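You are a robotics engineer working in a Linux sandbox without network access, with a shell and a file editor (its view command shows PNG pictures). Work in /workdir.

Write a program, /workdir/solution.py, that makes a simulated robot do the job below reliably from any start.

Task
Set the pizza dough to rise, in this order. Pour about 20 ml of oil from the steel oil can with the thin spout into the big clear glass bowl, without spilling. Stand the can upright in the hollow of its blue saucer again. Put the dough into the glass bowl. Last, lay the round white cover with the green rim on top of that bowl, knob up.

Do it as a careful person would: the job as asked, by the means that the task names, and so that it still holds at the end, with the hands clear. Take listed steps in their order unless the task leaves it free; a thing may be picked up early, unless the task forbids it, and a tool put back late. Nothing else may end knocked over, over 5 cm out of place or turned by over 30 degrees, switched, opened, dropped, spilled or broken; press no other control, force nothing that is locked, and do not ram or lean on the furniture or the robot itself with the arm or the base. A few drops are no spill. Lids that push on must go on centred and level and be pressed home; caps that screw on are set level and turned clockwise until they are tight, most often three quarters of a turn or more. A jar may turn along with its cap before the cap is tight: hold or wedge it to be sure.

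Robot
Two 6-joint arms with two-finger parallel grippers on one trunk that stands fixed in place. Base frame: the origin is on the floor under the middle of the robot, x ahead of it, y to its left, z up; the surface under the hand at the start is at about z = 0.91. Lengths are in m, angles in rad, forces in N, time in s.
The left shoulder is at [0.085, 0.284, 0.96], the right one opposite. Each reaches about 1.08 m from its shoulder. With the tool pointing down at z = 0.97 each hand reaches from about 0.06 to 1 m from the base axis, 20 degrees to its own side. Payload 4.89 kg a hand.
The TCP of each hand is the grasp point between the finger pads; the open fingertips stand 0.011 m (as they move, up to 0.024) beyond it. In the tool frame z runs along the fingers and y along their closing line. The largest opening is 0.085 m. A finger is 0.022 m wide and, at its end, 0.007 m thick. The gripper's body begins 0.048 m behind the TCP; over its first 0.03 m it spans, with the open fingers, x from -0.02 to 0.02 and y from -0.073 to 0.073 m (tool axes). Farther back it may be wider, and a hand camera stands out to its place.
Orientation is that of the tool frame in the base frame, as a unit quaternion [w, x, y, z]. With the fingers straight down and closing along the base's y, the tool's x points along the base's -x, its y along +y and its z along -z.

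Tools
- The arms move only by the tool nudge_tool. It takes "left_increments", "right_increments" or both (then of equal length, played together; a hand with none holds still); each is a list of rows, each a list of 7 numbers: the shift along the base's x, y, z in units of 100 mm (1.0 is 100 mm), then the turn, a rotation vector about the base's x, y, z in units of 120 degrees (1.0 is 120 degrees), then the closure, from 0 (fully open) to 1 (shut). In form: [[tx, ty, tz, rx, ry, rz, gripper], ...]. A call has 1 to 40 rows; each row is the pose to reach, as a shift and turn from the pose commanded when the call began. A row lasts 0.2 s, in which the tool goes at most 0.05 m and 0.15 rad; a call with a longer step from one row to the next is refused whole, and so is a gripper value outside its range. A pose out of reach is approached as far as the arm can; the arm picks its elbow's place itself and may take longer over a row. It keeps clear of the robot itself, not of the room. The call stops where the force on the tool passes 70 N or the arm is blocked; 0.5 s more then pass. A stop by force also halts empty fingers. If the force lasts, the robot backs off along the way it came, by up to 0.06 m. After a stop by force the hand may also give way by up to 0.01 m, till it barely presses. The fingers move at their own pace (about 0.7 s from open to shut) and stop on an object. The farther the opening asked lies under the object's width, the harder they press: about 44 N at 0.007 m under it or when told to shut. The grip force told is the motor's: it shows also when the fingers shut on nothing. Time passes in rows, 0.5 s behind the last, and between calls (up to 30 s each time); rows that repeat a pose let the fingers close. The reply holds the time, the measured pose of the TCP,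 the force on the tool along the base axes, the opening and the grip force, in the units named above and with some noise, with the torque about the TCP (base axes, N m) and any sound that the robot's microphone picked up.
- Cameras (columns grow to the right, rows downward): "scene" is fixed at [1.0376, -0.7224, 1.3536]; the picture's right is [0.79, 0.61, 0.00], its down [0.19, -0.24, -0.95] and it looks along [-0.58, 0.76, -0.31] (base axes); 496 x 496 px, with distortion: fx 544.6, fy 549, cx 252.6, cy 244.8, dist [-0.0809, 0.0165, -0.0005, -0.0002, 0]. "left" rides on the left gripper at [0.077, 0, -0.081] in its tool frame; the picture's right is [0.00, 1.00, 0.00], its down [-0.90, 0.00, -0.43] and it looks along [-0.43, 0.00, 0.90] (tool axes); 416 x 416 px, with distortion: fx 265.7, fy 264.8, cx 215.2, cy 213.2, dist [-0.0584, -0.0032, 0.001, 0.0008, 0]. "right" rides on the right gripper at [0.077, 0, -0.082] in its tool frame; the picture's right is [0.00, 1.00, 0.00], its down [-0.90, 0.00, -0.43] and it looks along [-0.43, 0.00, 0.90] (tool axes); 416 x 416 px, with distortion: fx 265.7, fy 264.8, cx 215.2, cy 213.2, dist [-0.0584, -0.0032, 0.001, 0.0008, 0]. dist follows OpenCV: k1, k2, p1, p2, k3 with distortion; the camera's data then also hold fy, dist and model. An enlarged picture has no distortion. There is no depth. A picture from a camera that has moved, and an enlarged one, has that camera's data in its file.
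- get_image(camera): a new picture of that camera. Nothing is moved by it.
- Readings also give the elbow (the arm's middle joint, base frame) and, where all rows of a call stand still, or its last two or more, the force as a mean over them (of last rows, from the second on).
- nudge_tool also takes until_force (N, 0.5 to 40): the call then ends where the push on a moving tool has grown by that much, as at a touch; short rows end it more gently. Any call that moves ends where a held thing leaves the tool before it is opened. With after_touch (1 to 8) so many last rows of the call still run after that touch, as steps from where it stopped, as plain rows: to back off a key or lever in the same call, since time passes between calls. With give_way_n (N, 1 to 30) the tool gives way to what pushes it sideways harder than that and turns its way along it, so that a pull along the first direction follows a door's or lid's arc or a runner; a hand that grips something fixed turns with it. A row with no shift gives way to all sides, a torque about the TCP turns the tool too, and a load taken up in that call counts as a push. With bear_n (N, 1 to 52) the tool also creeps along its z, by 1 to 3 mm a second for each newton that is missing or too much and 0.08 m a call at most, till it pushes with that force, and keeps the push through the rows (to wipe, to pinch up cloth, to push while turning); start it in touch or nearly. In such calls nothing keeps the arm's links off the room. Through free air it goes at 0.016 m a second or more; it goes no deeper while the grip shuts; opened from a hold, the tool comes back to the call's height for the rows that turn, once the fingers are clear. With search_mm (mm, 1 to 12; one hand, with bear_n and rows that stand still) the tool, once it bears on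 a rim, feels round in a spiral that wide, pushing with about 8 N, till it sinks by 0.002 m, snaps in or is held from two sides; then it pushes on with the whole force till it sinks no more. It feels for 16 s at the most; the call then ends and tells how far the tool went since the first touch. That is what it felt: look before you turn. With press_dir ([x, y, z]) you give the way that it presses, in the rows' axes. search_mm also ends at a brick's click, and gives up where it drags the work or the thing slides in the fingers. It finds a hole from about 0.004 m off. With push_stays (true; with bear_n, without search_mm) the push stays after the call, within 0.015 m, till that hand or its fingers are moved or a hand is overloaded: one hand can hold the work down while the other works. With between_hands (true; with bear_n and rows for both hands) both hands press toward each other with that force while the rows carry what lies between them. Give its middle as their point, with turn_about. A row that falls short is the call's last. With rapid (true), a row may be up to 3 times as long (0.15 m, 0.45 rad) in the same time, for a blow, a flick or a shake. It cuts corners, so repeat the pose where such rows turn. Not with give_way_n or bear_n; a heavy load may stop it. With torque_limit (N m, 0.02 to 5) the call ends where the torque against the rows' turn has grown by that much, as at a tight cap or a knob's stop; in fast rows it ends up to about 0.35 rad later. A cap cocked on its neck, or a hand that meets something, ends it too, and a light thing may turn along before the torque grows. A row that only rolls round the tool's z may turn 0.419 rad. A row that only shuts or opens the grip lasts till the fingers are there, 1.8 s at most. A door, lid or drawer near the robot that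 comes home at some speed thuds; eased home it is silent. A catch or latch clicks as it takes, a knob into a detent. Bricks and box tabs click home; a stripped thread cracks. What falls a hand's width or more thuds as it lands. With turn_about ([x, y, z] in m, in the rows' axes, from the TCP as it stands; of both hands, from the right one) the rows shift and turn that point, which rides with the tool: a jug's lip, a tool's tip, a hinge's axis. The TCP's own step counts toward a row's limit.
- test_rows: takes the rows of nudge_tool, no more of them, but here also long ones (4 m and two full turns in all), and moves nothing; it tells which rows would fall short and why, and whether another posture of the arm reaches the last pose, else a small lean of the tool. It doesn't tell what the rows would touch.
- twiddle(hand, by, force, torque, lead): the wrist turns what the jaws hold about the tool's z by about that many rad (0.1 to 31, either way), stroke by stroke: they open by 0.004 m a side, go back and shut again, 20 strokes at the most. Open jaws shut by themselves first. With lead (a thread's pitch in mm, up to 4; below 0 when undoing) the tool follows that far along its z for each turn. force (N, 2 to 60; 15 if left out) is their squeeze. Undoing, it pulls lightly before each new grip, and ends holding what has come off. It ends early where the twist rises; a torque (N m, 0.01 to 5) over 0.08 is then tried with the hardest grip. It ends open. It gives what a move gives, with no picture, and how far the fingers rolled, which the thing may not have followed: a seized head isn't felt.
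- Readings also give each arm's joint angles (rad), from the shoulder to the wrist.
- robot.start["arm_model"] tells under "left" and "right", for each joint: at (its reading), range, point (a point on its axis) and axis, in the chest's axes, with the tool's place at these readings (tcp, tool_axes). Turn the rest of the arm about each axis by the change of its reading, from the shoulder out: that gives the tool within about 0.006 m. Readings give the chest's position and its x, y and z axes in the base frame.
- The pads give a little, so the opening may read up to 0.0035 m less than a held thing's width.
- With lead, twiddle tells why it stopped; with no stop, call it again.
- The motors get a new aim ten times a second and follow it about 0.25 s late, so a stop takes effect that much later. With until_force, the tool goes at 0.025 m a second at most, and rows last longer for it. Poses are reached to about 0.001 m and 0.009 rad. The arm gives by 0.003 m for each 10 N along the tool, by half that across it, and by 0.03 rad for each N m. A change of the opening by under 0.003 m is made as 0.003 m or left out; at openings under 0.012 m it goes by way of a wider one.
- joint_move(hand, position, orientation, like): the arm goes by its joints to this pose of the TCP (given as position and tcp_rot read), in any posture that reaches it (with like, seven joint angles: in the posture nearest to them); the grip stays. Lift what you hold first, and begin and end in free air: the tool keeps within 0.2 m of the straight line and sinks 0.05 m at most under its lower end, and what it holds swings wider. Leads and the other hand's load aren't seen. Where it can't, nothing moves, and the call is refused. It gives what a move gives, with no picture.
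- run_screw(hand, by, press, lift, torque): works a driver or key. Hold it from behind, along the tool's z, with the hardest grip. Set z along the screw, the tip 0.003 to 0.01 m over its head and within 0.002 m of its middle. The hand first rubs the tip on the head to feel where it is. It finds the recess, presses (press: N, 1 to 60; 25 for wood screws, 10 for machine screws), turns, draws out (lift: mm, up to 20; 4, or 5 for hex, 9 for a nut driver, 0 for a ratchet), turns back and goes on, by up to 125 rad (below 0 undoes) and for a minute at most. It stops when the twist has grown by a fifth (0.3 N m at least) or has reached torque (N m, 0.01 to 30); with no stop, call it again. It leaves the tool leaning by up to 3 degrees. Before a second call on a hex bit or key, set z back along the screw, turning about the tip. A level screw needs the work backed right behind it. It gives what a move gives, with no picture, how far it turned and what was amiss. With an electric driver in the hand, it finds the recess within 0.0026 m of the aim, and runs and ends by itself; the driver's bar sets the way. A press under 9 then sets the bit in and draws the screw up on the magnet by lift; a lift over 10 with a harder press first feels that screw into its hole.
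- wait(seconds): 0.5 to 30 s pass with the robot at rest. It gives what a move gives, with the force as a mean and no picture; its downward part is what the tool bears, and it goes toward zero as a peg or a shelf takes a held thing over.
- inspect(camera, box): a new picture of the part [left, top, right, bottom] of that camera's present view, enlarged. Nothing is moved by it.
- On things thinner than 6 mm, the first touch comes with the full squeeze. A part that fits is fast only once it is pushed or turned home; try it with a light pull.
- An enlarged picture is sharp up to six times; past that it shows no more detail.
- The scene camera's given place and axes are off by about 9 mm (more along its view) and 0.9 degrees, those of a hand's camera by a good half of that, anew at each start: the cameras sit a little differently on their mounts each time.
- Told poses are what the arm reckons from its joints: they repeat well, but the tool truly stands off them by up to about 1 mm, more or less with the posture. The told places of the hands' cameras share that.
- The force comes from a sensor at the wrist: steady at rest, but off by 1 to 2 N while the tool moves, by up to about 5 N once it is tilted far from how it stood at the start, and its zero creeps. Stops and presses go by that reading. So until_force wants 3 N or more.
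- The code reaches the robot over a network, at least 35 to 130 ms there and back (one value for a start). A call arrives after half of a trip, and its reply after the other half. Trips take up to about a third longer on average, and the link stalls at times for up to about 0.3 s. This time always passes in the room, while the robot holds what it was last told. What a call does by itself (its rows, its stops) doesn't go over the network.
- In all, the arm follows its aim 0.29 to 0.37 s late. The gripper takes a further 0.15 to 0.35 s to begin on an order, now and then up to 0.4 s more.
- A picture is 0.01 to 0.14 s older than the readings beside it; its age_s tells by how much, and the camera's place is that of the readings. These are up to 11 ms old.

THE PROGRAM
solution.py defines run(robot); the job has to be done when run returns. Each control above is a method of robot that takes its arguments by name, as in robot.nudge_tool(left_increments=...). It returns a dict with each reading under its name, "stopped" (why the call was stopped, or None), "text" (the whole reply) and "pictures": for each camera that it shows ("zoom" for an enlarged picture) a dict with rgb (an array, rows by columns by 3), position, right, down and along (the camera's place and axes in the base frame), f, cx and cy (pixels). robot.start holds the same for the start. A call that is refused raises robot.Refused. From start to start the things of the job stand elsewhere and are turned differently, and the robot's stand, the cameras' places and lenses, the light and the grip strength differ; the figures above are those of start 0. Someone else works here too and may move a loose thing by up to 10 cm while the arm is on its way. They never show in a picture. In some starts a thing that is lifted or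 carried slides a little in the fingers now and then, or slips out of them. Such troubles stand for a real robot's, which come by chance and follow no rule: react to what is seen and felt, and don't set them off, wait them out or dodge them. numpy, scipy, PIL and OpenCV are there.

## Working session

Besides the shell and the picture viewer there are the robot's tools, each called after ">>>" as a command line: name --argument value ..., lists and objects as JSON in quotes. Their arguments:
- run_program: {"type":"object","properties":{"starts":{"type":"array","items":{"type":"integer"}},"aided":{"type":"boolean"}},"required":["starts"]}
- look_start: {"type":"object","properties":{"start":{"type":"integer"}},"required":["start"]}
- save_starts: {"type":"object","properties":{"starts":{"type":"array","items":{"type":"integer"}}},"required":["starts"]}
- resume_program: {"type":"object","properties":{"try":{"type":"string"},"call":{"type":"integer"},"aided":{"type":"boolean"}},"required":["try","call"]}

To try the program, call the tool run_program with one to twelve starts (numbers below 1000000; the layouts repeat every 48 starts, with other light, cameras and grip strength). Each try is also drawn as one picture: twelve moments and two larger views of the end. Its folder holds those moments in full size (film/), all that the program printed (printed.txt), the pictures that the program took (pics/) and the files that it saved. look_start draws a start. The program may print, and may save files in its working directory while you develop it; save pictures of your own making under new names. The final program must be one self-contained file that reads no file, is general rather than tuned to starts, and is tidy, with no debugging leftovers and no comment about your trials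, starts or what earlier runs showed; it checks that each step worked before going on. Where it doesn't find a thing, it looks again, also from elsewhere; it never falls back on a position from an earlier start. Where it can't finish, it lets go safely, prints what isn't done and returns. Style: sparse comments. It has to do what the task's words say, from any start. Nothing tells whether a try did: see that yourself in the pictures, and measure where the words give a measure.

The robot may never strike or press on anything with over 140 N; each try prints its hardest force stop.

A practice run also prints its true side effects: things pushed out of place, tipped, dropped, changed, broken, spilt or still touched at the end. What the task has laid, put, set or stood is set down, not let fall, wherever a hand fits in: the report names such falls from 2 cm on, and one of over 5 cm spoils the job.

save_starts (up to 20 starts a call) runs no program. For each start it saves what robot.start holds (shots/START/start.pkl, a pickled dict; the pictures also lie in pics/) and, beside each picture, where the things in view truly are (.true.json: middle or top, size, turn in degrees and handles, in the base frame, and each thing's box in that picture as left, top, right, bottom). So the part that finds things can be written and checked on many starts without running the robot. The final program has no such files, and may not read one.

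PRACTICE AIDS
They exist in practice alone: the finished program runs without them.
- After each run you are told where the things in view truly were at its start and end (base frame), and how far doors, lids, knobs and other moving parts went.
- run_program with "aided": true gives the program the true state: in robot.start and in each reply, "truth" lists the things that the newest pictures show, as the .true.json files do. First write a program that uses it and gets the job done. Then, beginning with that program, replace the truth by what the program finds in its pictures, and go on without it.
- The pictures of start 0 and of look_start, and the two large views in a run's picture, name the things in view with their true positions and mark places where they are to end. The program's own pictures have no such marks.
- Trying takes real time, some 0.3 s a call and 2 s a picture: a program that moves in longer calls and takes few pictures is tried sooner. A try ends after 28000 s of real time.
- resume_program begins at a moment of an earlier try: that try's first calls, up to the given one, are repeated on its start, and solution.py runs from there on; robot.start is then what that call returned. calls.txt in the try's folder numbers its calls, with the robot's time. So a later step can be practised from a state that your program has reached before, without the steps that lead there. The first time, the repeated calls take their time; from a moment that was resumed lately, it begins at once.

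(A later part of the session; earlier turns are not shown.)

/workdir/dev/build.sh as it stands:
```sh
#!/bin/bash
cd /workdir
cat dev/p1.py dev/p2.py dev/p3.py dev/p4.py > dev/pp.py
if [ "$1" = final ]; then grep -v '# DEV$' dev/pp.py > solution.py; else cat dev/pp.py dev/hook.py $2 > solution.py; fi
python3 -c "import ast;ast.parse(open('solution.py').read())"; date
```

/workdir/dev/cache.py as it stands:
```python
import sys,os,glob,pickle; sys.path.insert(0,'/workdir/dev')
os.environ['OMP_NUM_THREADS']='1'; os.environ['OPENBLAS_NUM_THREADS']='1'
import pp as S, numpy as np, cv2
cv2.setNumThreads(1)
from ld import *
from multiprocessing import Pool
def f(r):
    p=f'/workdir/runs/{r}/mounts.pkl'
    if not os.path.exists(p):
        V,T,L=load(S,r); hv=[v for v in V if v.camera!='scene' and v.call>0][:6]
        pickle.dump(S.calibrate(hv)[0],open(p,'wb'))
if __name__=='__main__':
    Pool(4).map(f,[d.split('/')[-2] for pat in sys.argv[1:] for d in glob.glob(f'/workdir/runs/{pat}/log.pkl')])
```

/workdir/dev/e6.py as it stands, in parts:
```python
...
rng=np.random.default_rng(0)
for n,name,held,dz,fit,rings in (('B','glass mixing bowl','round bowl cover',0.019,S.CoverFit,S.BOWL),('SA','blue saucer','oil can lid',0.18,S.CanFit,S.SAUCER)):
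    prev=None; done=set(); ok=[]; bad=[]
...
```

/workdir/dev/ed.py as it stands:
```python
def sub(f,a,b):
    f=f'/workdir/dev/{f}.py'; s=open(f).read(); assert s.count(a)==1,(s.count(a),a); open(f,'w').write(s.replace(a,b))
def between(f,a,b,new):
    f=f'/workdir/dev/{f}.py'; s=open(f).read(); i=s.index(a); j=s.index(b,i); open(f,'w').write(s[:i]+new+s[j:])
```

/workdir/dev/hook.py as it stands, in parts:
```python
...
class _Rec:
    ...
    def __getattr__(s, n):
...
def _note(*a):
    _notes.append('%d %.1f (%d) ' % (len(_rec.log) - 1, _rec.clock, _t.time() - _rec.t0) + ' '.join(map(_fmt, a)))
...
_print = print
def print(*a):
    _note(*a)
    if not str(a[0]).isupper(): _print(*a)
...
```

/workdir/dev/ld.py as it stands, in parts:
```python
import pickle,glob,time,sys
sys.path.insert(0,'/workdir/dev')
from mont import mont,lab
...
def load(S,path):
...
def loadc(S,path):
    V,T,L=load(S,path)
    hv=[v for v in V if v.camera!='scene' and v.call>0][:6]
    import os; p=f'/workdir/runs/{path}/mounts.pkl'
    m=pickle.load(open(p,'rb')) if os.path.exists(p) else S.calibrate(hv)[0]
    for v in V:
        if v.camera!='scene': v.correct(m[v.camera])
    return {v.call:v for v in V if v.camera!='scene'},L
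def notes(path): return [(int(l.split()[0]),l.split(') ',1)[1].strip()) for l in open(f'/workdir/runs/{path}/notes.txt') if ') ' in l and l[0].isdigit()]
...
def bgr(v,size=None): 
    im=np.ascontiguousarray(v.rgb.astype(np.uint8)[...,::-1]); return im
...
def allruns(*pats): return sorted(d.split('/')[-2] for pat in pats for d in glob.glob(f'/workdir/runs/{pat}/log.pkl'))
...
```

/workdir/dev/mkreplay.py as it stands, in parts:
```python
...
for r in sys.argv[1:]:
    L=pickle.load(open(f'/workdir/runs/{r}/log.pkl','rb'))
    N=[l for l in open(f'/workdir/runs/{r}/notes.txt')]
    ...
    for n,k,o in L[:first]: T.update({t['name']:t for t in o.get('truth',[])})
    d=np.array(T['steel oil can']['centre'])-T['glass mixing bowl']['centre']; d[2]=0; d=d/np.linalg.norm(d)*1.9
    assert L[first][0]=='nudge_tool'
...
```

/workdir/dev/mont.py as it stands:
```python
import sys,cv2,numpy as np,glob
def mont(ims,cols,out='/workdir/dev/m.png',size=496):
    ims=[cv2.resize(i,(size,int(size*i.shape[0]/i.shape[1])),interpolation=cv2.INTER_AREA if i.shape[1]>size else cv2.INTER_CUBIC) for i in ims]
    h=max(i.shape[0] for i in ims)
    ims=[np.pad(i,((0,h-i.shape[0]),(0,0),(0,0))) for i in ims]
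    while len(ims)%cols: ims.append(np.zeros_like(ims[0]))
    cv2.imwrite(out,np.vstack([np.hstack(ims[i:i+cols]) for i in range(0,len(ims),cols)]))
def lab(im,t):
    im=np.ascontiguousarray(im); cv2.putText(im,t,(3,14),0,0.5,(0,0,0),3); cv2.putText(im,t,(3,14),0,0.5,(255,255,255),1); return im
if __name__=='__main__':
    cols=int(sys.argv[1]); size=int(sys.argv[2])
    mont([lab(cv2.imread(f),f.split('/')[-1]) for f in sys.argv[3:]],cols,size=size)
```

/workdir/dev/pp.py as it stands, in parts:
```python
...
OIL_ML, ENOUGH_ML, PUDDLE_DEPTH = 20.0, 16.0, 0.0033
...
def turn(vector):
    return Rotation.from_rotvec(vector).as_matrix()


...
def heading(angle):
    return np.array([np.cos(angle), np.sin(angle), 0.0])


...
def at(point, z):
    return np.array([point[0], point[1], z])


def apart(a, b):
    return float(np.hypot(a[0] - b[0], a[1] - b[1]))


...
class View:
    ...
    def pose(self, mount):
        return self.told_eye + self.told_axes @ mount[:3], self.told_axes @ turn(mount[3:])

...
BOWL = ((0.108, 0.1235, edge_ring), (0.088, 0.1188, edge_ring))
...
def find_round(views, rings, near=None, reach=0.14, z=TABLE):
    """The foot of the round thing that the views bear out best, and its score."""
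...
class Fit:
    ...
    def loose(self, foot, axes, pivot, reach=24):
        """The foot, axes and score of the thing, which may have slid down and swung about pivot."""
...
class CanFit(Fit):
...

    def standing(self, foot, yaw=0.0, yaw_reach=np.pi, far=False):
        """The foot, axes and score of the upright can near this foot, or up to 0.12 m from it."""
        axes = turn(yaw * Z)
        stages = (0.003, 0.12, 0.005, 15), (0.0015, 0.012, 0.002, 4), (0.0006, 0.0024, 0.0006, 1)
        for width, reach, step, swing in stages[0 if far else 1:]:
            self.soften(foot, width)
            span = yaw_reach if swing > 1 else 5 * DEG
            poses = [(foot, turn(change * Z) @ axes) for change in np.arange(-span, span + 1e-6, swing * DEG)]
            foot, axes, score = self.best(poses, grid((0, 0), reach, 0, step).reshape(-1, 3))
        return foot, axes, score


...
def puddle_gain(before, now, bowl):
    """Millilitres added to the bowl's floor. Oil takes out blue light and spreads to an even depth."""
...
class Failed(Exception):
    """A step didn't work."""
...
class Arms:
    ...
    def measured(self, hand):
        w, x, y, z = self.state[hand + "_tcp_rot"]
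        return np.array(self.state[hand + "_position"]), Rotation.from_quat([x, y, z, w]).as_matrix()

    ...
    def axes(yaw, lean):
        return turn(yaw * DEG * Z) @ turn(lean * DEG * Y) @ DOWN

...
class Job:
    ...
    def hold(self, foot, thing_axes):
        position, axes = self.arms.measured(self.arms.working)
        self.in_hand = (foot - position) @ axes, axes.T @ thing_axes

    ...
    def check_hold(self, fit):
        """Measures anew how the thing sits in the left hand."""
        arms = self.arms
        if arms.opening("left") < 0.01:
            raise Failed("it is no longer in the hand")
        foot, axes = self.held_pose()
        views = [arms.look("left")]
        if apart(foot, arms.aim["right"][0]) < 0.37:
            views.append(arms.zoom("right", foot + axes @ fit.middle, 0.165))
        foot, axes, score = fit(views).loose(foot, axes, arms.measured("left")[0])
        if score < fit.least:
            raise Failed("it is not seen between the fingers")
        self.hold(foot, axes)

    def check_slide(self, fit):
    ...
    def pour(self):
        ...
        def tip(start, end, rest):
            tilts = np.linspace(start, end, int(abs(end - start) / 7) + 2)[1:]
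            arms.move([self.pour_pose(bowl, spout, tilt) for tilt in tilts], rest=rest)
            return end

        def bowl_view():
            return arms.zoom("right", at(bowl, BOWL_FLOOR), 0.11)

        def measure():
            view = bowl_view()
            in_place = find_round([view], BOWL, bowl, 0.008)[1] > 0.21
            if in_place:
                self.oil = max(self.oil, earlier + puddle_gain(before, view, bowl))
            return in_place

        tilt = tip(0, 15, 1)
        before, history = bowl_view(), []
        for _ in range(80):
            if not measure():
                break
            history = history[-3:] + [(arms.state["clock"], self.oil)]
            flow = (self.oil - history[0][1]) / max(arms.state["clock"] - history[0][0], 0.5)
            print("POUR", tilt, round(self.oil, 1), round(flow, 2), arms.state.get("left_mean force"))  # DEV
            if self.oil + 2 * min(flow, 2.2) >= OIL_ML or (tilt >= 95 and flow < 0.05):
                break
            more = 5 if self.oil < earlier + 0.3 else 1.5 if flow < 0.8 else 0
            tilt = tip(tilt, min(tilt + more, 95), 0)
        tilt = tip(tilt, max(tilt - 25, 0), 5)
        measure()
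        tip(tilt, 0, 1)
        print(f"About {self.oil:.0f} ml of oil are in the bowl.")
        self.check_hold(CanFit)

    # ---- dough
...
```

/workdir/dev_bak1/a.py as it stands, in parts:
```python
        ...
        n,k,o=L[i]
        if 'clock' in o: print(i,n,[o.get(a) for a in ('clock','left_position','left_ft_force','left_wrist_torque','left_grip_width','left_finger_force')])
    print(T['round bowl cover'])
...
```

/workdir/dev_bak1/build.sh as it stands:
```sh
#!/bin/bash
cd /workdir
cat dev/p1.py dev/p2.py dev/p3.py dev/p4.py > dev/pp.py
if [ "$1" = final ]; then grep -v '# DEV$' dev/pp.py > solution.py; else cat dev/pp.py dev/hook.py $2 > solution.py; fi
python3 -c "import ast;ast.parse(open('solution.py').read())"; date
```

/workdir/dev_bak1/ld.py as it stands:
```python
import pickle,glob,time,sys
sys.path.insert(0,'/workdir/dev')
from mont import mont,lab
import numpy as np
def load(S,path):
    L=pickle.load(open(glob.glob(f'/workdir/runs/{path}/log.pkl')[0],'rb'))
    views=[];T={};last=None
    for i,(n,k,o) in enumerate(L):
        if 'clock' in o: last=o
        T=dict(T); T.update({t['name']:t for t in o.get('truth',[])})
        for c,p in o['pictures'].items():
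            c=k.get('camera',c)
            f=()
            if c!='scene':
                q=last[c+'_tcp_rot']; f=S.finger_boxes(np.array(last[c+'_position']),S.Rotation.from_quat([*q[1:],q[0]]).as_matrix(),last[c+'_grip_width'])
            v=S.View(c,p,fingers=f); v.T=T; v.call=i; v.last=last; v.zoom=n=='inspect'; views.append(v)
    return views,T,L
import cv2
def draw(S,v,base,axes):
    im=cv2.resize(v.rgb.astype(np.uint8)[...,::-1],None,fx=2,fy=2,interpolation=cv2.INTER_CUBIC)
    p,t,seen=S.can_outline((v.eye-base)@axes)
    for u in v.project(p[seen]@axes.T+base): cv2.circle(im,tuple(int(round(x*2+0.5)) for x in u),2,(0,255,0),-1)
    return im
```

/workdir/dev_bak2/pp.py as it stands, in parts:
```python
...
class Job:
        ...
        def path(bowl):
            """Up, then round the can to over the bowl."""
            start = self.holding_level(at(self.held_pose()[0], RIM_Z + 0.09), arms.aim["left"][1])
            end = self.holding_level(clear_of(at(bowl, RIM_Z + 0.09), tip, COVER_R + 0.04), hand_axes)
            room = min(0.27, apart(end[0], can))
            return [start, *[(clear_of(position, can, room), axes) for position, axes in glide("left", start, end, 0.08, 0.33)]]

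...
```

```bash
cd /workdir; python3 dev/cache.py '014_*'; cat > dev/e7.py <<'E'
import sys,pickle; sys.path.insert(0,'/workdir/dev')
import pp as S, numpy as np
from ld import *
for r in allruns(*sys.argv[1:]):
    L=pickle.load(open(f'runs/{r}/log.pkl','rb')); N=notes(r)
    c=[c for c,t in N if t.startswith('STOP') and 'left' in t and 'as much' in t][0]
    def T(k):
        T={}
        for n,kk,o in L[:k+1]: T.update({t['name']:t for t in o.get('truth',[])})
        return T
    sa=np.array(T(c-1)['blue saucer']['centre'][:2]); d=lambda p:np.round((np.array(p[:2])-sa)*1000).astype(int).tolist()
    vec=lambda t:eval(t[t.index('['):t.index(']')+1])
    sv=[t for cc,t in N if 'SAUCER' in t]
    lo=[t for cc,t in N if t.startswith('loose') and cc>c][0]; st=[(cc,t) for cc,t in N if t.startswith('standing') and cc>c][0]
    a,e=T(c),T(st[0])
    print(r[4:],'sauc est',d(vec(sv[0])),d(vec(sv[2])),'| touch lid',d(a['oil can lid']['centre']),a['oil can lid']['centre'][2],'t',a['steel oil can']['tilt'],'Fz',L[c][2]['left_ft_force'][2],'est',d(vec(lo)),round(vec(lo)[2],3),lo.split('tilt')[1],'| end lid',d(e['oil can lid']['centre']),e['oil can lid']['centre'][2],'t',e['steel oil can']['tilt'],'est',d(vec(st[1])),st[1][-5:])
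E
python3 dev/e7.py '014_*' '013_start[45]*'; grep -E "POUR|About" runs/014_start107/notes.txt | cut -d' ' -f1,2,4-7 | tail -14
```

```text
start48 sauc est [-1, -1] [-2, -1] | touch lid [-1, -2] 1.095 t 1 Fz -3.9 est [-1, 0] 0.914  0.4 0.175 | end lid [0, 0] 1.094 t 0 est [-2, 0] 0.460
start49 sauc est [0, 0] [-1, 0] | touch lid [1, -2] 1.095 t 1 Fz -2.6 est [0, 1] 0.913  0.4 0.200 | end lid [-1, 0] 1.094 t 0 est [-1, 1] 0.431
start50 sauc est [0, 0] [-1, -1] | touch lid [0, -3] 1.095 t 1 Fz -2.9 est [-1, 2] 0.914  1.4 0.221 | end lid [0, 1] 1.094 t 0 est [1, 1] 0.437
start51 sauc est [0, 0] [0, 2] | touch lid [-1, -2] 1.096 t 1 Fz -6.1 est [-1, 3] 0.918  1.4 0.185 | end lid [0, 1] 1.094 t 0 est [0, 1] 0.430
start54 sauc est [0, 1] [-1, 1] | touch lid [1, -2] 1.095 t 1 Fz -2.4 est [0, 2] 0.915  0.7 0.183 | end lid [0, 1] 1.094 t 0 est [0, 2] 0.468
start55 sauc est [-2, 0] [-2, -1] | touch lid [-1, -3] 1.096 t 1 Fz -3.2 est [-4, 3] 0.916  1.8 0.194 | end lid [-1, 0] 1.094 t 0 est [-2, 0] 0.428
start56 sauc est [0, 0] [0, -3] | touch lid [-1, 0] 1.095 t 1 Fz -4.1 est [0, -2] 0.913  0.9 0.187 | end lid [-1, -1] 1.094 t 0 est [1, -1] 0.427
start100 sauc est [-1, 0] [-3, -1] | touch lid [0, -1] 1.094 t 0 Fz -1.5 est [-1, 0] 0.913  0.1 0.211 | end lid [0, -1] 1.094 t 0 est [-1, -1] 0.443
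start101 sauc est [0, -1] [-1, 1] | touch lid [1, -1] 1.095 t 1 Fz -3.6 est [-1, 1] 0.915  0.8 0.194 | end lid [0, 1] 1.094 t 0 est [1, 0] 0.415
start104 sauc est [0, 0] [-1, 0] | touch lid [-1, -3] 1.095 t 1 Fz -7.1 est [0, 2] 0.914  1.2 0.204 | end lid [0, 0] 1.094 t 0 est [-1, 1] 0.446
start105 sauc est [0, 0] [-1, 1] | touch lid [0, -1] 1.095 t 1 Fz -3.0 est [0, 1] 0.916  0.3 0.173 | end lid [0, 1] 1.094 t 0 est [1, 0] 0.443
start106 sauc est [-1, -1] [-2, -3] | touch lid [0, -1] 1.095 t 1 Fz 0.3 est [-1, -1] 0.913  0.1 0.221 | end lid [0, 1] 1.094 t 0 est [-2, 0] 0.452
start107 sauc est [0, 0] [-1, 0] | touch lid [0, -2] 1.095 t 1 Fz 1.7 est [0, 2] 0.914  0.8 0.268 | end lid [0, -2] 1.095 t 1 est [1, -1] 0.359
start48 sauc est [-1, 0] [-2, -1] | touch lid [-1, -1] 1.095 t 1 Fz -3.3 est [-3, 2] 0.914  0.8 0.187 | end lid [-1, 0] 1.094 t 0 est [-2, 1] 0.447
start56 sauc est [0, 0] [0, -4] | touch lid [-2, 1] 1.095 t 1 Fz -3.6 est [1, 0] 0.913  0.8 0.194 | end lid [0, 0] 1.094 t 0 est [-1, 1] 0.432
start66 sauc est [-2, -2] [-1, -1] | touch lid [-1, -3] 1.096 t 1 Fz 0.1 est [-2, -1] 0.916  0.8 0.190 | end lid [-1, -1] 1.094 t 0 est [-2, -2] 0.468
start67 sauc est [-2, 1] [-1, 1] | touch lid [0, -1] 1.096 t 2 Fz -3.0 est [-4, 2] 0.916  1.0 0.190 | end lid [2, -2] 1.096 t 2 est [1, 0] 0.413
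start97 sauc est [-2, 1] [-2, 1] | touch lid [0, -3] 1.096 t 1 Fz -1.4 est [-2, 2] 0.914  0.8 0.216 | end lid [0, 0] 1.094 t 0 est [-2, 2] 0.452
start98 sauc est [-1, 1] [0, -2] | touch lid [-2, -3] 1.096 t 3 Fz -5.1 est [0, 4] 0.914  2.3 0.190 | end lid [1, -4] 1.096 t 3 est [2, 0] 0.367
42 46.2 POUR 50 0.000 0.000
44 47.2 POUR 55 0.000 0.000
46 48.3 POUR 60 0.000 0.000
48 49.4 POUR 65 1.800 0.560
50 50.4 POUR 66.500 2.800 0.880
52 51.5 POUR 66.500 5.000 1.560
54 52.6 POUR 66.500 6.700 1.540
56 53.6 POUR 66.500 8.500 1.790
58 54.7 POUR 66.500 10.400 1.700
60 55.8 POUR 66.500 12.300 1.750
62 56.9 POUR 66.500 14.000 1.640
64 58.0 POUR 66.500 15.700 1.610
66 59.0 POUR 66.500 17.400 1.600
69 64.0 About 17 ml of
```

```bash
cd /workdir; cat > dev/e8.py <<'E'
import sys,pickle; sys.path.insert(0,'/workdir/dev')
import pp as S, numpy as np
from ld import *
ims=[]
for r in allruns(*sys.argv[1:]):
    V,L=loadc(S,r); N=notes(r); P=[(c,t.split()) for c,t in N if t.startswith('POUR')]
    if not P: continue
    b=V[P[0][0]-1]; bowl=S.at(b.T['glass mixing bowl']['centre'],0.91); c=P[-1][0]
    g=[S.puddle_gain(b,V[k],bowl) for k in (c-4,c-2,c,c+2)]
    print(r[:3],r[9:],np.round(g,1),'flow',P[-1][1][3][:4],'tilt',P[-1][1][1][:4],'minscore',min(float(t.split()[-1]) for cc,t in N if 'BOWL' in t and P[0][0]<=cc<=c+2),end=' || ' if len(ims)%2 else '\n')
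    if g[3]<g[2]+0.5 and len(ims)<12: ims+=[lab(bgr(V[k]),f'{r} {k}') for k in (c,c+2)]
if ims: mont(ims,6,size=250)
E
python3 dev/e8.py '014_*' '013_*'
```

```text
013 48 [10.9 14.  16.2 18.8] flow 2.59 tilt 63.0 minscore 0.287
013 49 [10.3 12.8 15.7 19. ] flow 2.46 tilt 70 minscore 0.304
013 50 [11.  14.  15.9 20. ] flow 2.30 tilt 68.0 minscore 0.328
013 51 [12.6 14.4 16.8 19.4] flow 1.93 tilt 66.5 minscore 0.279
013 54 [12.7 15.2 17.7 21.6] flow 2.90 tilt 71.5 minscore 0.304
013 55 [12.1 14.9 18.1 13. ] flow 2.68 tilt 71.5 minscore 0.307
013 56 [13.9 15.6 17.4 19.9] flow 1.80 tilt 66.5 minscore 0.325
013 60 [12.2 14.8 17.  20.1] flow 2.29 tilt 65 minscore 0.297
013 63 [12.  15.  16.9 19.3] flow 2.77 tilt 66.5 minscore 0.303
013 64 [12.4 14.7 16.9 21.1] flow 2.17 tilt 66.5 minscore 0.329
013 66 [ 9.5 14.8 17.4 20.3] flow 3.33 tilt 71.5 minscore 0.275
013 67 [10.  12.9 16.6 21.1] flow 3.16 tilt 71.5 minscore 0.297
014 100 [12.9 14.9 17.  19.9] flow 2.08 tilt 66.5 minscore 0.335
014 101 [ 9.8 15.  18.7 22.2] flow 3.65 tilt 71.5 minscore 0.298
014 104 [13.2 15.1 17.4 19.9] flow 2.07 tilt 66.5 minscore 0.282
014 105 [11.9 13.8 15.9 18.7] flow 2.09 tilt 66.5 minscore 0.294
014 106 [ 7.3 11.8 16.  21.8] flow 4.02 tilt 75 minscore 0.28
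014 107 [14.  15.7 17.4  0. ] flow 1.60 tilt 66.5 minscore 0.304
014 48 [ 9.  13.2 16.1 18.6] flow 2.63 tilt 63.0 minscore 0.279
014 56 [13.4 15.3 17.2 19.8] flow 1.95 tilt 66.5 minscore 0.328
014 66 [ 8.9 13.8 17.2 19.9] flow 3.45 tilt 71.5 minscore 0.294
014 67 [11.  13.3 15.8 20.3] flow 2.23 tilt 66.5 minscore 0.298
014 97 [13.5 15.9 18.2 21.3] flow 1.96 tilt 66.5 minscore 0.308
014 98 [ 8.1 14.4 18.5 17.3] flow 4.37 tilt 71.5 minscore 0.323
```

View /workdir/dev/m.png

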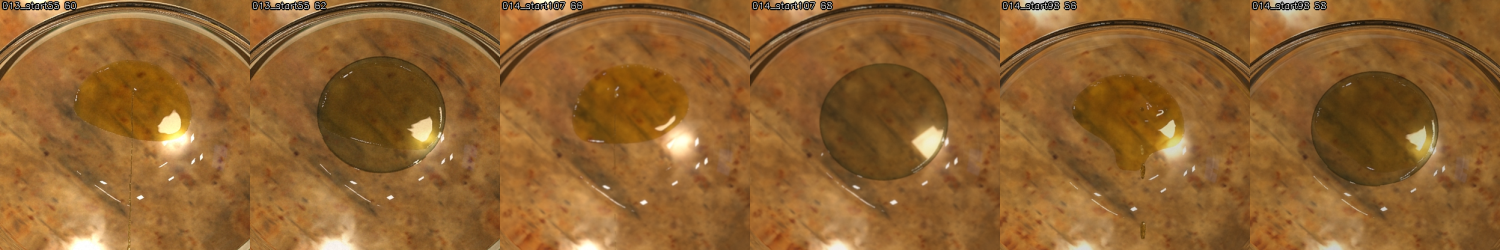

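```bash
cd /workdir; cat > dev/e9.py <<'E'
import sys,pickle; sys.path.insert(0,'/workdir/dev')
import pp as S, numpy as np
from ld import *
A=[]
for r in allruns(*sys.argv[1:]):
    L=pickle.load(open(f'runs/{r}/log.pkl','rb')); N=notes(r)
    cs=[c for c,t in N if t.startswith('STOP') and 'left' in t and 'as much' in t]
    if not cs: continue
    c=cs[0]
    def T(k):
        T={}
        for n,kk,o in L[:k+1]: T.update({t['name']:t for t in o.get('truth',[])})
        return T
    def foot(k):
        t=T(k); b=np.array(t['steel oil can']['centre'])-0.0055*S.heading(np.radians(t['steel oil can']['yaw'])); l=np.array(t['oil can lid']['centre']); return b-(l-b)*0.084/0.096
    def hand(k):
        while 'clock' not in L[k][2]: k-=1
        return pose(S,L[k][2],'left')
    vec=lambda t:np.array(eval(t[t.index('['):t.index(']')+1]))
    lo=[(cc,vec(t)) for cc,t in N if t.startswith('loose') and cc<c]
    st=[(cc,vec(t)) for cc,t in N if t.startswith('standing') and cc<c][-1]
    ests=[(lo[0][0]+1,st[1]),lo[1],lo[-2],lo[-1]]
    p,R=hand(c-1); tf=foot(c-1)
    row=[(p+R@((f-hand(k)[0])@hand(k)[1])-tf)*1000 for k,f in ests]+[(tf-T(c-1)['blue saucer']['centre'])*1000,(foot(c)-T(c)['blue saucer']['centre'])*1000]
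    slid=abs(row[0][2])>4
    if not slid: A.append(row)
    print(r[:3],r[9:],*[np.round(x[:2]).astype(int).tolist() for x in row],'SLID' if slid else '')
A=np.array(A); print(A.mean(0).round(1),A.std(0).round(1))
E
python3 dev/e9.py '014_*' '013_*' '011_*'
```

```text
011 1 [6, -5] [1, 0] [1, -4] [2, -2] [-3, -1] [-2, 1] SLID
011 11 [1, -2] [-1, 0] [0, -1] [0, -2] [0, 2] [0, 0] 
011 13 [3, -1] [3, -1] [0, -3] [1, -2] [-2, 2] [-1, 0] SLID
011 14 [1, 1] [1, 0] [1, 0] [2, 0] [-1, -1] [-1, 1] 
011 15 [6, -4] [3, -4] [1, 2] [1, -1] [-3, -1] [-1, -1] SLID
011 16 [1, 0] [1, -1] [0, 0] [1, -1] [-1, 1] [-2, 2] 
011 17 [1, 0] [0, 4] [2, -1] [1, -1] [0, 1] [0, 1] 
011 4 [-1, 1] [-1, 2] [-1, 1] [1, -1] [-1, 1] [0, 1] 
013 48 [-1, 1] [-2, 2] [-1, 1] [0, -1] [-1, 0] [-1, 0] 
013 49 [-1, 2] [0, 1] [0, -1] [1, 1] [-1, 0] [-2, 0] 
013 50 [-1, -3] [0, -2] [-1, -2] [0, -3] [0, 3] [0, 3] SLID
013 51 [2, 0] [1, 0] [0, -2] [3, -2] [-2, 2] [-1, 2] 
013 54 [0, 0] [-2, 3] [-2, 1] [1, -1] [0, 2] [0, 2] 
013 55 [-1, -1] [-2, 2] [-2, 0] [1, -3] [-3, 3] [-1, 3] 
013 56 [1, -2] [2, -1] [2, -3] [1, 0] [0, -1] [0, 0] SLID
013 60 [-5, 1] [-2, -2] [-1, -1] [-1, 0] [-4, 2] [-2, 1] SLID
013 63 [0, 0] [0, 0] [-1, 1] [0, -2] [-2, 1] [-1, 0] 
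013 64 [0, -1] [0, -1] [0, 0] [1, -2] [-1, 3] [0, 2] 
013 66 [1, -1] [0, 2] [0, 0] [1, -1] [-2, -1] [-1, 0] 
013 67 [0, 1] [0, 5] [1, -1] [2, 0] [-4, 1] [-2, 1] 
014 100 [-2, 1] [-2, 1] [-3, 1] [-2, 1] [0, -1] [0, -1] 
014 101 [-9, 4] [-4, 0] [1, -2] [1, -2] [-1, 1] [0, 1] 
014 104 [0, 0] [0, 5] [0, -1] [1, 0] [-1, 0] [-1, 1] 
014 105 [1, -1] [-1, 3] [-1, 3] [0, -1] [0, 2] [0, 1] 
014 106 [-1, -1] [0, -2] [0, -3] [0, -2] [-1, 1] [-1, 1] 
014 107 [11, -5] [22, -9] [1, 1] [2, -1] [-2, 1] [-1, 2] SLID
014 48 [0, 0] [1, 0] [0, 3] [1, -1] [-2, 1] [-1, 1] 
014 56 [1, 1] [2, 5] [2, 3] [2, 2] [-1, -2] [-1, 0] 
014 66 [0, -2] [-1, 2] [-2, 0] [0, -3] [-2, 1] [-2, 1] 
014 67 [0, 0] [0, 2] [1, -1] [2, -1] [-4, 3] [-3, 3] 
014 97 [-2, 2] [0, 1] [0, 1] [2, 0] [-3, 1] [-2, 1] 
014 98 [-2, 1] [2, -2] [1, 4] [2, -5] [-2, 6] [0, 6] 
[[-0.4  0.1  0.2]
 [-0.4  1.3 -0.1]
 [-0.3  0.3 -0.8]
 [ 0.9 -1.1 -1.1]
 [-1.6  1.  10. ]
 [-0.9  1.1 -4.7]] [[2.  1.2 1.2]
 [1.4 1.9 1.4]
 [1.2 1.5 1. ]
 [1.  1.3 1.1]
 [1.3 1.5 1.1]
 [1.  1.4 0.5]]
```

```bash
cd /workdir; python3 - <<'E'
import sys; sys.path.insert(0,'dev')
from ed import *
sub('p4','''        foot, axes, score = fit(views).loose(foot, axes, arms.measured("left")[0])
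        if score < fit.least:
            raise Failed("it is not seen between the fingers")
        self.hold(foot, axes)
''','''        seen, seen_axes, score = fit(views).loose(foot, axes, arms.measured("left")[0])
        if score < fit.least:
            raise Failed("it is not seen between the fingers")
        change = np.linalg.norm(seen - foot + fit.hull @ (seen_axes - axes).T, axis=1).max()
        share = 0.5 if change < 0.009 else 1  # a small change is largely the fit's own scatter
        swing = Rotation.from_matrix(seen_axes @ axes.T).as_rotvec()
        self.hold(foot + share * (seen - foot), turn(share * swing) @ axes)
''')
between('p4','        def measure():','        tip(tilt, 0, 1)','''        def measure():
            """False if the bowl has moved, or the puddle has spread into a pool that can't be gauged."""
            view = bowl_view()
            if find_round([view], BOWL, bowl, 0.008)[1] < 0.21:
                return False
            reading = earlier + puddle_gain(before, view, bowl)
            self.oil = max(self.oil, reading)
            return reading > self.oil - 2

        tilt = tip(0, 15, 1)
        before, history, flow = bowl_view(), [], 0.0
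        for _ in range(80):
            if not measure():
                break
            history = history[-3:] + [(arms.state["clock"], self.oil)]
            flow = min((self.oil - history[0][1]) / max(arms.state["clock"] - history[0][0], 0.5), 3.2)
            print("POUR", tilt, round(self.oil, 1), round(flow, 2), arms.state.get("left_mean force"))  # DEV
            if self.oil + 1.9 * flow >= OIL_ML or (tilt >= 95 and flow < 0.05):
                break
            more = 5 if self.oil < earlier + 0.3 else 1.5 if flow < 0.8 else 0
            tilt = tip(tilt, min(tilt + more, 95), 0)
        self.oil += flow  # what runs on while the can is tipped back
        tilt = tip(tilt, max(tilt - 25, 0), 5)
        measure()
''')
E
dev/build.sh; cat > dev/e10.py <<'E'
import sys,pickle; sys.path.insert(0,'/workdir/dev')
import pp as S, numpy as np
from ld import *
for r in allruns(*sys.argv[1:]):
    L=pickle.load(open(f'runs/{r}/log.pkl','rb')); P={}; last=None; free=0
    for i,(n,k,o) in enumerate(L):
        if 'clock' in o: last=o
        for t in o.get('truth',[]):
            if 'centre' not in t or t['name'] in('oil can lid','brush bristles'): continue
            c=np.array(t['centre']); p=P.get(t['name'])
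            if p is not None and S.apart(p,c)>0.012 and abs(p[2]-c[2])<0.004 and (c[2]<1.0): print(r,i,t['name'],p,c,last['clock'])
            P[t['name']]=c
E
python3 dev/e10.py '00[5-9]_*' '01*'
```

```text
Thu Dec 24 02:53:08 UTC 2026
009_start4 105 round bowl cover [0.306 0.361 0.929] [0.325 0.361 0.929] 122.1
010_start11 98 round bowl cover [0.31  0.424 0.929] [0.382 0.395 0.929] 116.5
011_start4 110 round bowl cover [0.305 0.361 0.929] [0.332 0.412 0.929] 128.2
```

```bash
cd /workdir; cat > dev/fault.py <<'E'

_SC = {(0.59,0.028):'belief1', (0.738,-0.003):'belief2', (0.478,-0.001):'putback', (0.421,-0.069):'drop1', (0.734,-0.023):'drop2', (0.606,0.022):'drop3', (0.429,-0.004):'dropcan', (0.547,0.03):'drop4'}
_st = {'done': set()}
def _once(sc, key):
    if _st['sc'] in sc.split() and key not in _st['done']:
        _st['done'].add(key); _note('FAULT', key); _print('fault', key); return True
def _pre(cls, name, f):
    g = getattr(cls, name)
    def h(self, *a, **k):
        f(self, *a, **k); return g(self, *a, **k)
    setattr(cls, name, h)
def _init(self, robot):
    b = [t for t in robot.start['truth'] if t['name'] == 'glass mixing bowl'][0]['centre']
    _st['sc'] = _SC[min(_SC, key=lambda k: apart(k, b))]; _st['job'] = self
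_pre(Job, '__init__', _init)
def _oil(s):
    if _once('belief1', 'beliefs'):
        s.saucer = s.saucer + [0.05, 0.06, 0]; s.bowl = s.bowl + [-0.07, -0.04, 0]; s.dough = s.dough[0] + [0.06, 0.05, 0], s.dough[1] + 0.4
    if _once('belief2', 'beliefs'):
        s.saucer = s.saucer + [-0.09, 0.03, 0]; s.bowl = s.bowl + [0.0, -0.09, 0]; s.dough = s.dough[0] + [-0.02, -0.09, 0], s.dough[1]
_pre(Job, 'oil_bowl', _oil)
def _dough(s):
    if _once('belief2', 'bowl at dough'): s.bowl = s.bowl + [-0.08, 0.03, 0]
    if _once('belief1', 'bowl at dough'): s.bowl = s.bowl + [0.05, -0.08, 0]
_pre(Job, 'place_dough', _dough)
def _cover(s):
    if _once('belief2', 'bowl at cover'): s.bowl = s.bowl + [-0.06, -0.06, 0]
    if _once('belief1', 'bowl at cover'): s.bowl = s.bowl + [-0.08, 0.05, 0]
_pre(Job, 'place_cover', _cover)
def _sd(s, *a):
    if s.thing == 'can' and _once('putback', 'can'): raise Failed('test')
_pre(Job, 'set_down', _sd)
def _sb(s):
    if _once('putback', 'dough'): raise Failed('test')
_pre(Job, 'see_bowl', _sb)
def _stl(s, *a):
    if s.thing == 'cover' and _once('putback', 'cover'): raise Failed('test')
_pre(Job, 'still_there', _stl)
_pg = puddle_gain
def puddle_gain(*a):
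    g = _pg(*a)
    return -9 if g > 7 and _once('drop2', 'pour cut') else g
def _nudge(rec, **k):
    f = _Rec.__getattr__(rec, 'nudge_tool'); j = _st.get('job'); h = j and j.arms.working
    if h and j.home and h + '_increments' in k:
        rows = k[h + '_increments']
        for i, r in enumerate(rows):
            p = j.arms.aim[h][0] + np.array(r[:3]) / 10; d = apart(p, j.bowl)
            if (j.thing == 'dough' and (p[2] > 1.0 and _once('drop1', 'dough low') or p[2] > 1.13 and _once('drop2', 'dough high') or d < 0.24 and _once('drop3', 'dough near'))
                or j.thing == 'cover' and (d < 0.2 and _once('drop1', 'cover 20') or d < 0.16 and _once('drop3', 'cover 16') or d < 0.24 and _once('drop2', 'cover 24') or d < 0.09 and _once('drop4', 'cover 9'))
                or j.thing == 'can' and p[2] > 1.12 and _once('dropcan', 'can')):
                f(**{h + '_increments': rows[:i + 1]}); f(**{h + '_increments': [[0] * 7] * 6})
                o = f(**{h + '_increments': [[0] * 6 + [1]] * 2}); o['stopped'] = 'the held thing left the tool'; return o
    return f(**k)
_Rec.nudge_tool = _nudge
E
dev/build.sh dev dev/fault.py
```

```text
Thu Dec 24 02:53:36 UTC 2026
```

>>> run_program --starts '[96,99,102,103,108,110,112,154]' --aided true

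```text
start 96: the program ran to its end; ended at 176 s after 145 calls; force stops 0; side effects: none; picture: runs/015_start96/film.png
truly, at the start (base frame, m): steel oil can middle [0.663, 0.273, 0.998], turned -114.0 degrees; glass mixing bowl middle [0.59, 0.028, 0.965], turned -3.0 degrees; saucer top [0.665, 0.278, 0.914], turned -90.0 degrees; pizza dough middle [0.568, -0.271, 0.933]; round bowl cover middle [0.389, 0.422, 0.929], turned -81.0 degrees; glass bowl rim top [0.59, 0.028, 1.02], turned -3.0 degrees; oil can lid middle [0.665, 0.278, 1.094], turned to -0.0 degrees (shut 0.0, open 105.0)
truly, at the end (base frame, m): steel oil can middle [0.662, 0.273, 0.998], turned -114.0 degrees; glass mixing bowl middle [0.59, 0.028, 0.965], turned -3.0 degrees; saucer top [0.664, 0.278, 0.914], turned -89.0 degrees; round bowl cover middle [0.59, 0.029, 1.039], turned -142.0 degrees; glass bowl rim top [0.59, 0.028, 1.02], turned -3.0 degrees; oil can lid middle [0.664, 0.278, 1.094], turned to -0.0 degrees (shut 0.0, open 105.0); brush bristles middle [0.733, 0.189, 0.916], turned to 1.7 degrees (shut -60.0, open 60.0); blue saucer middle [0.664, 0.278, 0.92], turned -89.0 degrees; silicone basting brush middle [0.79, 0.255, 0.916], turned -131.0 degrees
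truly, parts that move: oil can lid turns from 0 (shut) to 105 (open) degrees: -0 at the start, -0 to -0 on the way, -0 at the end; brush bristles turns from -60 (shut) to 60 (open) degrees: 1.7 at the start, 1.7 to 1.7 on the way, 1.7 at the end
fault beliefs
About 19 ml of oil are in the bowl.
fault bowl at dough
fault bowl at cover
The dough is set to rise.

start 99: the program ran to its end; ended at 279 s after 199 calls; force stops 0; side effects: none; picture: runs/015_start99/film.png
truly, at the start (base frame, m): steel oil can middle [0.663, 0.273, 0.998], turned -114.0 degrees; glass mixing bowl middle [0.738, -0.003, 0.965], turned 78.0 degrees; saucer top [0.665, 0.278, 0.914], turned -90.0 degrees; pizza dough middle [0.568, -0.271, 0.933]; round bowl cover middle [0.358, 0.48, 0.929], turned -112.0 degrees; glass bowl rim top [0.738, -0.003, 1.02], turned 78.0 degrees; oil can lid middle [0.665, 0.278, 1.094], turned to -0.0 degrees (shut 0.0, open 105.0); blue saucer middle [0.665, 0.278, 0.92], turned -90.0 degrees
truly, at the end (base frame, m): steel oil can middle [0.662, 0.272, 0.998], turned -116.0 degrees; glass mixing bowl middle [0.738, -0.003, 0.965], turned 78.0 degrees; round bowl cover middle [0.735, 0.003, 1.039], turned -172.0 degrees; glass bowl rim top [0.738, -0.003, 1.02], turned 78.0 degrees; oil can lid middle [0.664, 0.277, 1.094], turned to -0.0 degrees (shut 0.0, open 105.0); brush bristles middle [0.733, 0.189, 0.916], turned to 1.7 degrees (shut -60.0, open 60.0); silicone basting brush middle [0.79, 0.255, 0.916], turned -131.0 degrees; blue saucer middle [0.664, 0.277, 0.92], turned -90.0 degrees
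truly, parts that move: oil can lid turns from 0 (shut) to 105 (open) degrees: -0 at the start, -0 to -0 on the way, -0 at the end; brush bristles turns from -60 (shut) to 60 (open) degrees: 1.7 at the start, 1.7 to 1.7 on the way, 1.7 at the end
fault beliefs
About 20 ml of oil are in the bowl.
fault bowl at dough
Trouble with the dough: the bowl is not to be seen under it
Trouble with the dough: it has moved
fault bowl at cover
The dough is set to rise.

start 102: the program ran to its end; ended at 312 s after 203 calls; force stops 0; side effects: none; picture: runs/015_start102/film.png
truly, at the start (base frame, m): steel oil can middle [0.613, 0.273, 0.998], turned -114.0 degrees; glass mixing bowl middle [0.478, -0.001, 0.965], turned -98.0 degrees; saucer top [0.615, 0.278, 0.914], turned -90.0 degrees; pizza dough middle [0.518, -0.271, 0.933]; round bowl cover middle [0.338, 0.384, 0.929], turned -100.0 degrees; glass bowl rim top [0.478, -0.001, 1.02], turned -98.0 degrees; oil can lid middle [0.615, 0.278, 1.094], turned to -0.0 degrees (shut 0.0, open 105.0)
truly, at the end (base frame, m): steel oil can middle [0.613, 0.273, 0.998], turned -114.0 degrees; glass mixing bowl middle [0.478, -0.001, 0.965], turned -98.0 degrees; round bowl cover middle [0.477, 0.001, 1.039], turned -161.0 degrees; glass bowl rim top [0.478, -0.001, 1.02], turned -98.0 degrees; oil can lid middle [0.615, 0.277, 1.094], turned to -0.0 degrees (shut 0.0, open 105.0); brush bristles middle [0.683, 0.189, 0.916], turned to 1.7 degrees (shut -60.0, open 60.0); blue saucer middle [0.615, 0.278, 0.92], turned -90.0 degrees
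truly, parts that move: oil can lid turns from 0 (shut) to 105 (open) degrees: -0 at the start, -0 to -0 on the way, -0 at the end; brush bristles turns from -60 (shut) to 60 (open) degrees: 1.7 at the start, 1.7 to 1.7 on the way, 1.7 at the end
About 20 ml of oil are in the bowl.
fault can
Trouble with the can: test
fault dough
Trouble with the dough: test
Trouble with the dough: it has moved
fault cover
Trouble with the cover: test
The dough is set to rise.

start 103: the program ran to its end; ended at 293 s after 197 calls; force stops 0; side effects: none; picture: runs/015_start103/film.png
truly, at the start (base frame, m): steel oil can middle [0.663, 0.223, 0.998], turned -114.0 degrees; glass mixing bowl middle [0.421, -0.069, 0.965], turned 84.0 degrees; saucer top [0.665, 0.228, 0.914], turned -90.0 degrees; pizza dough middle [0.568, -0.321, 0.933]; round bowl cover middle [0.407, 0.263, 0.929], turned -5.0 degrees; glass bowl rim top [0.421, -0.069, 1.02], turned 84.0 degrees; oil can lid middle [0.665, 0.228, 1.094], turned to -0.0 degrees (shut 0.0, open 105.0)
truly, at the end (base frame, m): steel oil can middle [0.663, 0.224, 0.998], turned -114.0 degrees; glass mixing bowl middle [0.421, -0.069, 0.965], turned 84.0 degrees; saucer top [0.665, 0.228, 0.914], turned -90.0 degrees; round bowl cover middle [0.42, -0.068, 1.039], turned -86.0 degrees; glass bowl rim top [0.421, -0.069, 1.02], turned 84.0 degrees; oil can lid middle [0.665, 0.229, 1.094], turned to -0.0 degrees (shut 0.0, open 105.0)
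truly, parts that move: oil can lid turns from 0 (shut) to 105 (open) degrees: -0 at the start, -0 to -0 on the way, -0 at the end; brush bristles turns from -60 (shut) to 60 (open) degrees: 1.7 at the start, 1.7 to 1.7 on the way, 1.7 at the end
About 19 ml of oil are in the bowl.
fault dough low
Trouble with the dough: the held thing left the tool
Trouble with the dough: it has moved
fault cover 20
Trouble with the cover: the held thing left the tool
The dough is set to rise.

start 108: the program ran to its end; ended at 372 s after 257 calls; force stops 0; side effects: none; picture: runs/015_start108/film.png
truly, at the start (base frame, m): steel oil can middle [0.613, 0.273, 0.998], turned -114.0 degrees; glass mixing bowl middle [0.734, -0.023, 0.965], turned -171.0 degrees; saucer top [0.615, 0.278, 0.914], turned -90.0 degrees; pizza dough middle [0.518, -0.271, 0.933]; round bowl cover middle [0.323, 0.188, 0.929], turned 83.0 degrees; glass bowl rim top [0.734, -0.023, 1.02], turned -171.0 degrees; oil can lid middle [0.615, 0.278, 1.094], turned to -0.0 degrees (shut 0.0, open 105.0)
truly, at the end (base frame, m): steel oil can middle [0.613, 0.273, 0.998], turned -112.0 degrees; glass mixing bowl middle [0.734, -0.023, 0.965], turned -171.0 degrees; saucer top [0.615, 0.278, 0.914], turned -90.0 degrees; round bowl cover middle [0.737, -0.024, 1.039], turned -75.0 degrees; glass bowl rim top [0.734, -0.023, 1.02], turned -171.0 degrees; oil can lid middle [0.615, 0.278, 1.094], turned to -0.0 degrees (shut 0.0, open 105.0); brush bristles middle [0.683, 0.189, 0.916], turned to 1.7 degrees (shut -60.0, open 60.0); silicone basting brush middle [0.739, 0.255, 0.916], turned -130.0 degrees; blue saucer middle [0.615, 0.278, 0.92], turned -90.0 degrees
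truly, parts that move: oil can lid turns from 0 (shut) to 105 (open) degrees: -0 at the start, -0 to -0 on the way, -0 at the end; brush bristles turns from -60 (shut) to 60 (open) degrees: 1.7 at the start, 1.7 to 1.7 on the way, 1.7 at the end
fault pour cut
About 12 ml of oil are in the bowl.
About 24 ml of oil are in the bowl.
fault dough high
Trouble with the dough: the held thing left the tool
Trouble with the dough: it has moved
fault cover 24
Trouble with the cover: the held thing left the tool
Trouble with the cover: stopped in row 16 (left hand): the held thing left the tool; the commanded pose is now the measured one
The dough is set to rise.

start 110: the program ran to its end; ended at 291 s after 205 calls; force stops 0; side effects: none; picture: runs/015_start110/film.png
truly, at the start (base frame, m): steel oil can middle [0.663, 0.323, 0.998], turned -114.0 degrees; glass mixing bowl middle [0.606, 0.022, 0.965], turned 102.0 degrees; saucer top [0.665, 0.328, 0.914], turned -90.0 degrees; pizza dough middle [0.568, -0.221, 0.933]; round bowl cover middle [0.375, 0.499, 0.929], turned -128.0 degrees; glass bowl rim top [0.606, 0.022, 1.02], turned 102.0 degrees; oil can lid middle [0.665, 0.328, 1.094], turned to -0.0 degrees (shut 0.0, open 105.0)
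truly, at the end (base frame, m): steel oil can middle [0.662, 0.323, 0.998], turned -114.0 degrees; glass mixing bowl middle [0.606, 0.022, 0.965], turned 102.0 degrees; saucer top [0.665, 0.328, 0.914], turned -90.0 degrees; round bowl cover middle [0.608, 0.022, 1.039], turned 128.0 degrees; glass bowl rim top [0.606, 0.022, 1.02], turned 102.0 degrees; oil can lid middle [0.665, 0.328, 1.094], turned to -0.0 degrees (shut 0.0, open 105.0); brush bristles middle [0.733, 0.239, 0.916], turned to 1.7 degrees (shut -60.0, open 60.0); silicone basting brush middle [0.79, 0.305, 0.916], turned -131.0 degrees; blue saucer middle [0.665, 0.328, 0.92], turned -90.0 degrees
truly, parts that move: oil can lid turns from 0 (shut) to 105 (open) degrees: -0 at the start, -0 to -0 on the way, -0 at the end; brush bristles turns from -60 (shut) to 60 (open) degrees: 1.7 at the start, 1.7 to 1.7 on the way, 1.7 at the end
About 20 ml of oil are in the bowl.
fault dough near
Trouble with the dough: the held thing left the tool
Trouble with the dough: it has moved
fault cover 16
Trouble with the cover: the held thing left the tool
The dough is set to rise.

start 112: the program ran to its end; ended at 390 s after 194 calls; force stops 0; side effects: none; picture: runs/015_start112/film.png
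truly, at the start (base frame, m): steel oil can middle [0.663, 0.273, 0.998], turned -114.0 degrees; glass mixing bowl middle [0.429, -0.004, 0.965], turned 97.0 degrees; saucer top [0.665, 0.278, 0.914], turned -90.0 degrees; pizza dough middle [0.568, -0.271, 0.933]; round bowl cover middle [0.348, 0.389, 0.929], turned 92.0 degrees; glass bowl rim top [0.429, -0.004, 1.02], turned 97.0 degrees; oil can lid middle [0.665, 0.278, 1.094], turned to -0.0 degrees (shut 0.0, open 105.0); blue saucer middle [0.665, 0.278, 0.92], turned -90.0 degrees; brush bristles middle [0.733, 0.189, 0.916], turned to 1.7 degrees (shut -60.0, open 60.0); silicone basting brush middle [0.79, 0.255, 0.916], turned -131.0 degrees
truly, at the end (base frame, m): steel oil can middle [0.736, 0.373, 1.0], turned -121.0 degrees; glass mixing bowl middle [0.429, -0.004, 0.965], turned 97.0 degrees; saucer top [0.669, 0.287, 0.914], turned -97.0 degrees; pizza dough middle [0.568, -0.271, 0.933]; round bowl cover middle [0.348, 0.389, 0.929], turned 92.0 degrees; glass bowl rim top [0.429, -0.004, 1.02], turned 97.0 degrees; oil can lid middle [0.751, 0.392, 1.093], turned to -0.0 degrees (shut 0.0, open 105.0); blue saucer middle [0.669, 0.287, 0.92], turned -97.0 degrees; brush bristles middle [0.733, 0.189, 0.916], turned to 1.7 degrees (shut -60.0, open 60.0); silicone basting brush middle [0.79, 0.255, 0.916], turned -131.0 degrees; steel mixer bowl middle [0.839, 0.544, 0.994], turned -82.0 degrees
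truly, parts that move: oil can lid turns from 0 (shut) to 105 (open) degrees: -0 at the start, -0 to -0 on the way, -0 at the end; brush bristles turns from -60 (shut) to 60 (open) degrees: 1.7 at the start, 1.7 to 1.7 on the way, 1.7 at the end
fault can
Trouble with the can: the held thing left the tool
Trouble with the can: it is not to be seen standing
Trouble with the can: it is not to be seen standing
Trouble with the can: it is not to be seen standing
Trouble with the can: it is not to be seen standing
Trouble with the can: it is not to be seen standing
Trouble with the can: it is not to be seen standing
Trouble with the can: it is not to be seen standing
Trouble with the can: it is not to be seen standing
Trouble with the can: it is not to be seen standing
Not done: oil poured and can put back; dough in the bowl; cover on the bowl

start 154: the program ran to its end; ended at 1590 s after 1532 calls; force stops 0; side effects: none; picture: runs/015_start154/film.png
truly, at the start (base frame, m): steel oil can middle [0.713, 0.273, 0.998], turned -114.0 degrees; glass mixing bowl middle [0.547, 0.03, 0.965], turned -93.0 degrees; pizza dough middle [0.618, -0.271, 0.933]; round bowl cover middle [0.437, 0.516, 0.929], turned 73.0 degrees; glass bowl rim top [0.547, 0.03, 1.02], turned -93.0 degrees; oil can lid middle [0.715, 0.278, 1.094], turned to -0.0 degrees (shut 0.0, open 105.0)
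truly, at the end (base frame, m): steel oil can middle [0.71, 0.274, 0.998], turned -115.0 degrees; glass mixing bowl middle [0.547, 0.03, 0.965], turned -93.0 degrees; round bowl cover middle [0.546, 0.03, 1.039], turned -30.0 degrees; glass bowl rim top [0.547, 0.03, 1.02], turned -93.0 degrees; oil can lid middle [0.712, 0.278, 1.094], turned to -0.0 degrees (shut 0.0, open 105.0); brush bristles middle [0.783, 0.189, 0.916], turned to 1.7 degrees (shut -60.0, open 60.0); blue saucer middle [0.713, 0.278, 0.92], turned -89.0 degrees
truly, parts that move: oil can lid turns from 0 (shut) to 105 (open) degrees: -0 at the start, -0 to -0 on the way, -0 at the end; brush bristles turns from -60 (shut) to 60 (open) degrees: 1.7 at the start, 1.7 to 1.7 on the way, 1.7 at the end
About 2 ml of oil are in the bowl.
About 2 ml of oil are in the bowl.
About 2 ml of oil are in the bowl.
About 2 ml of oil are in the bowl.
Trouble with the can: too little oil came out
About 2 ml of oil are in the bowl.
About 2 ml of oil are in the bowl.
About 2 ml of oil are in the bowl.
About 2 ml of oil are in the bowl.
Trouble with the can: too little oil came out
About 2 ml of oil are in the bowl.
About 2 ml of oil are in the bowl.
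About 2 ml of oil are in the bowl.
About 2 ml of oil are in the bowl.
Trouble with the can: too little oil came out
About 2 ml of oil are in the bowl.
About 2 ml of oil are in the bowl.
About 3 ml of oil are in the bowl.
About 3 ml of oil are in the bowl.
Trouble with the can: too little oil came out
About 3 ml of oil are in the bowl.
About 4 ml of oil are in the bowl.
About 4 ml of oil are in the bowl.
About 4 ml of oil are in the bowl.
Trouble with the can: too little oil came out
About 4 ml of oil are in the bowl.
About 4 ml of oil are in the bowl.
About 4 ml of oil are in the bowl.
About 4 ml of oil are in the bowl.
Trouble with the can: too little oil came out
About 4 ml of oil are in the bowl.
About 4 ml of oil are in the bowl.
About 4 ml of oil are in the bowl.
About 6 ml of oil are in the bowl.
Trouble with the can: too little oil came out
About 6 ml of oil are in the bowl.
About 6 ml of oil are in the bowl.
About 7 ml of oil are in the bowl.
About 7 ml of oil are in the bowl.
Trouble with the can: too little oil came out
About 7 ml of oil are in the bowl.
About 7 ml of oil are in the bowl.
About 7 ml of oil are in the bowl.
About 7 ml of oil are in the bowl.
Trouble with the can: too little oil came out
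About 37 ml of oil are in the bowl.
fault cover 9
Trouble with the cover: the held thing left the tool
The dough is set to rise.
```

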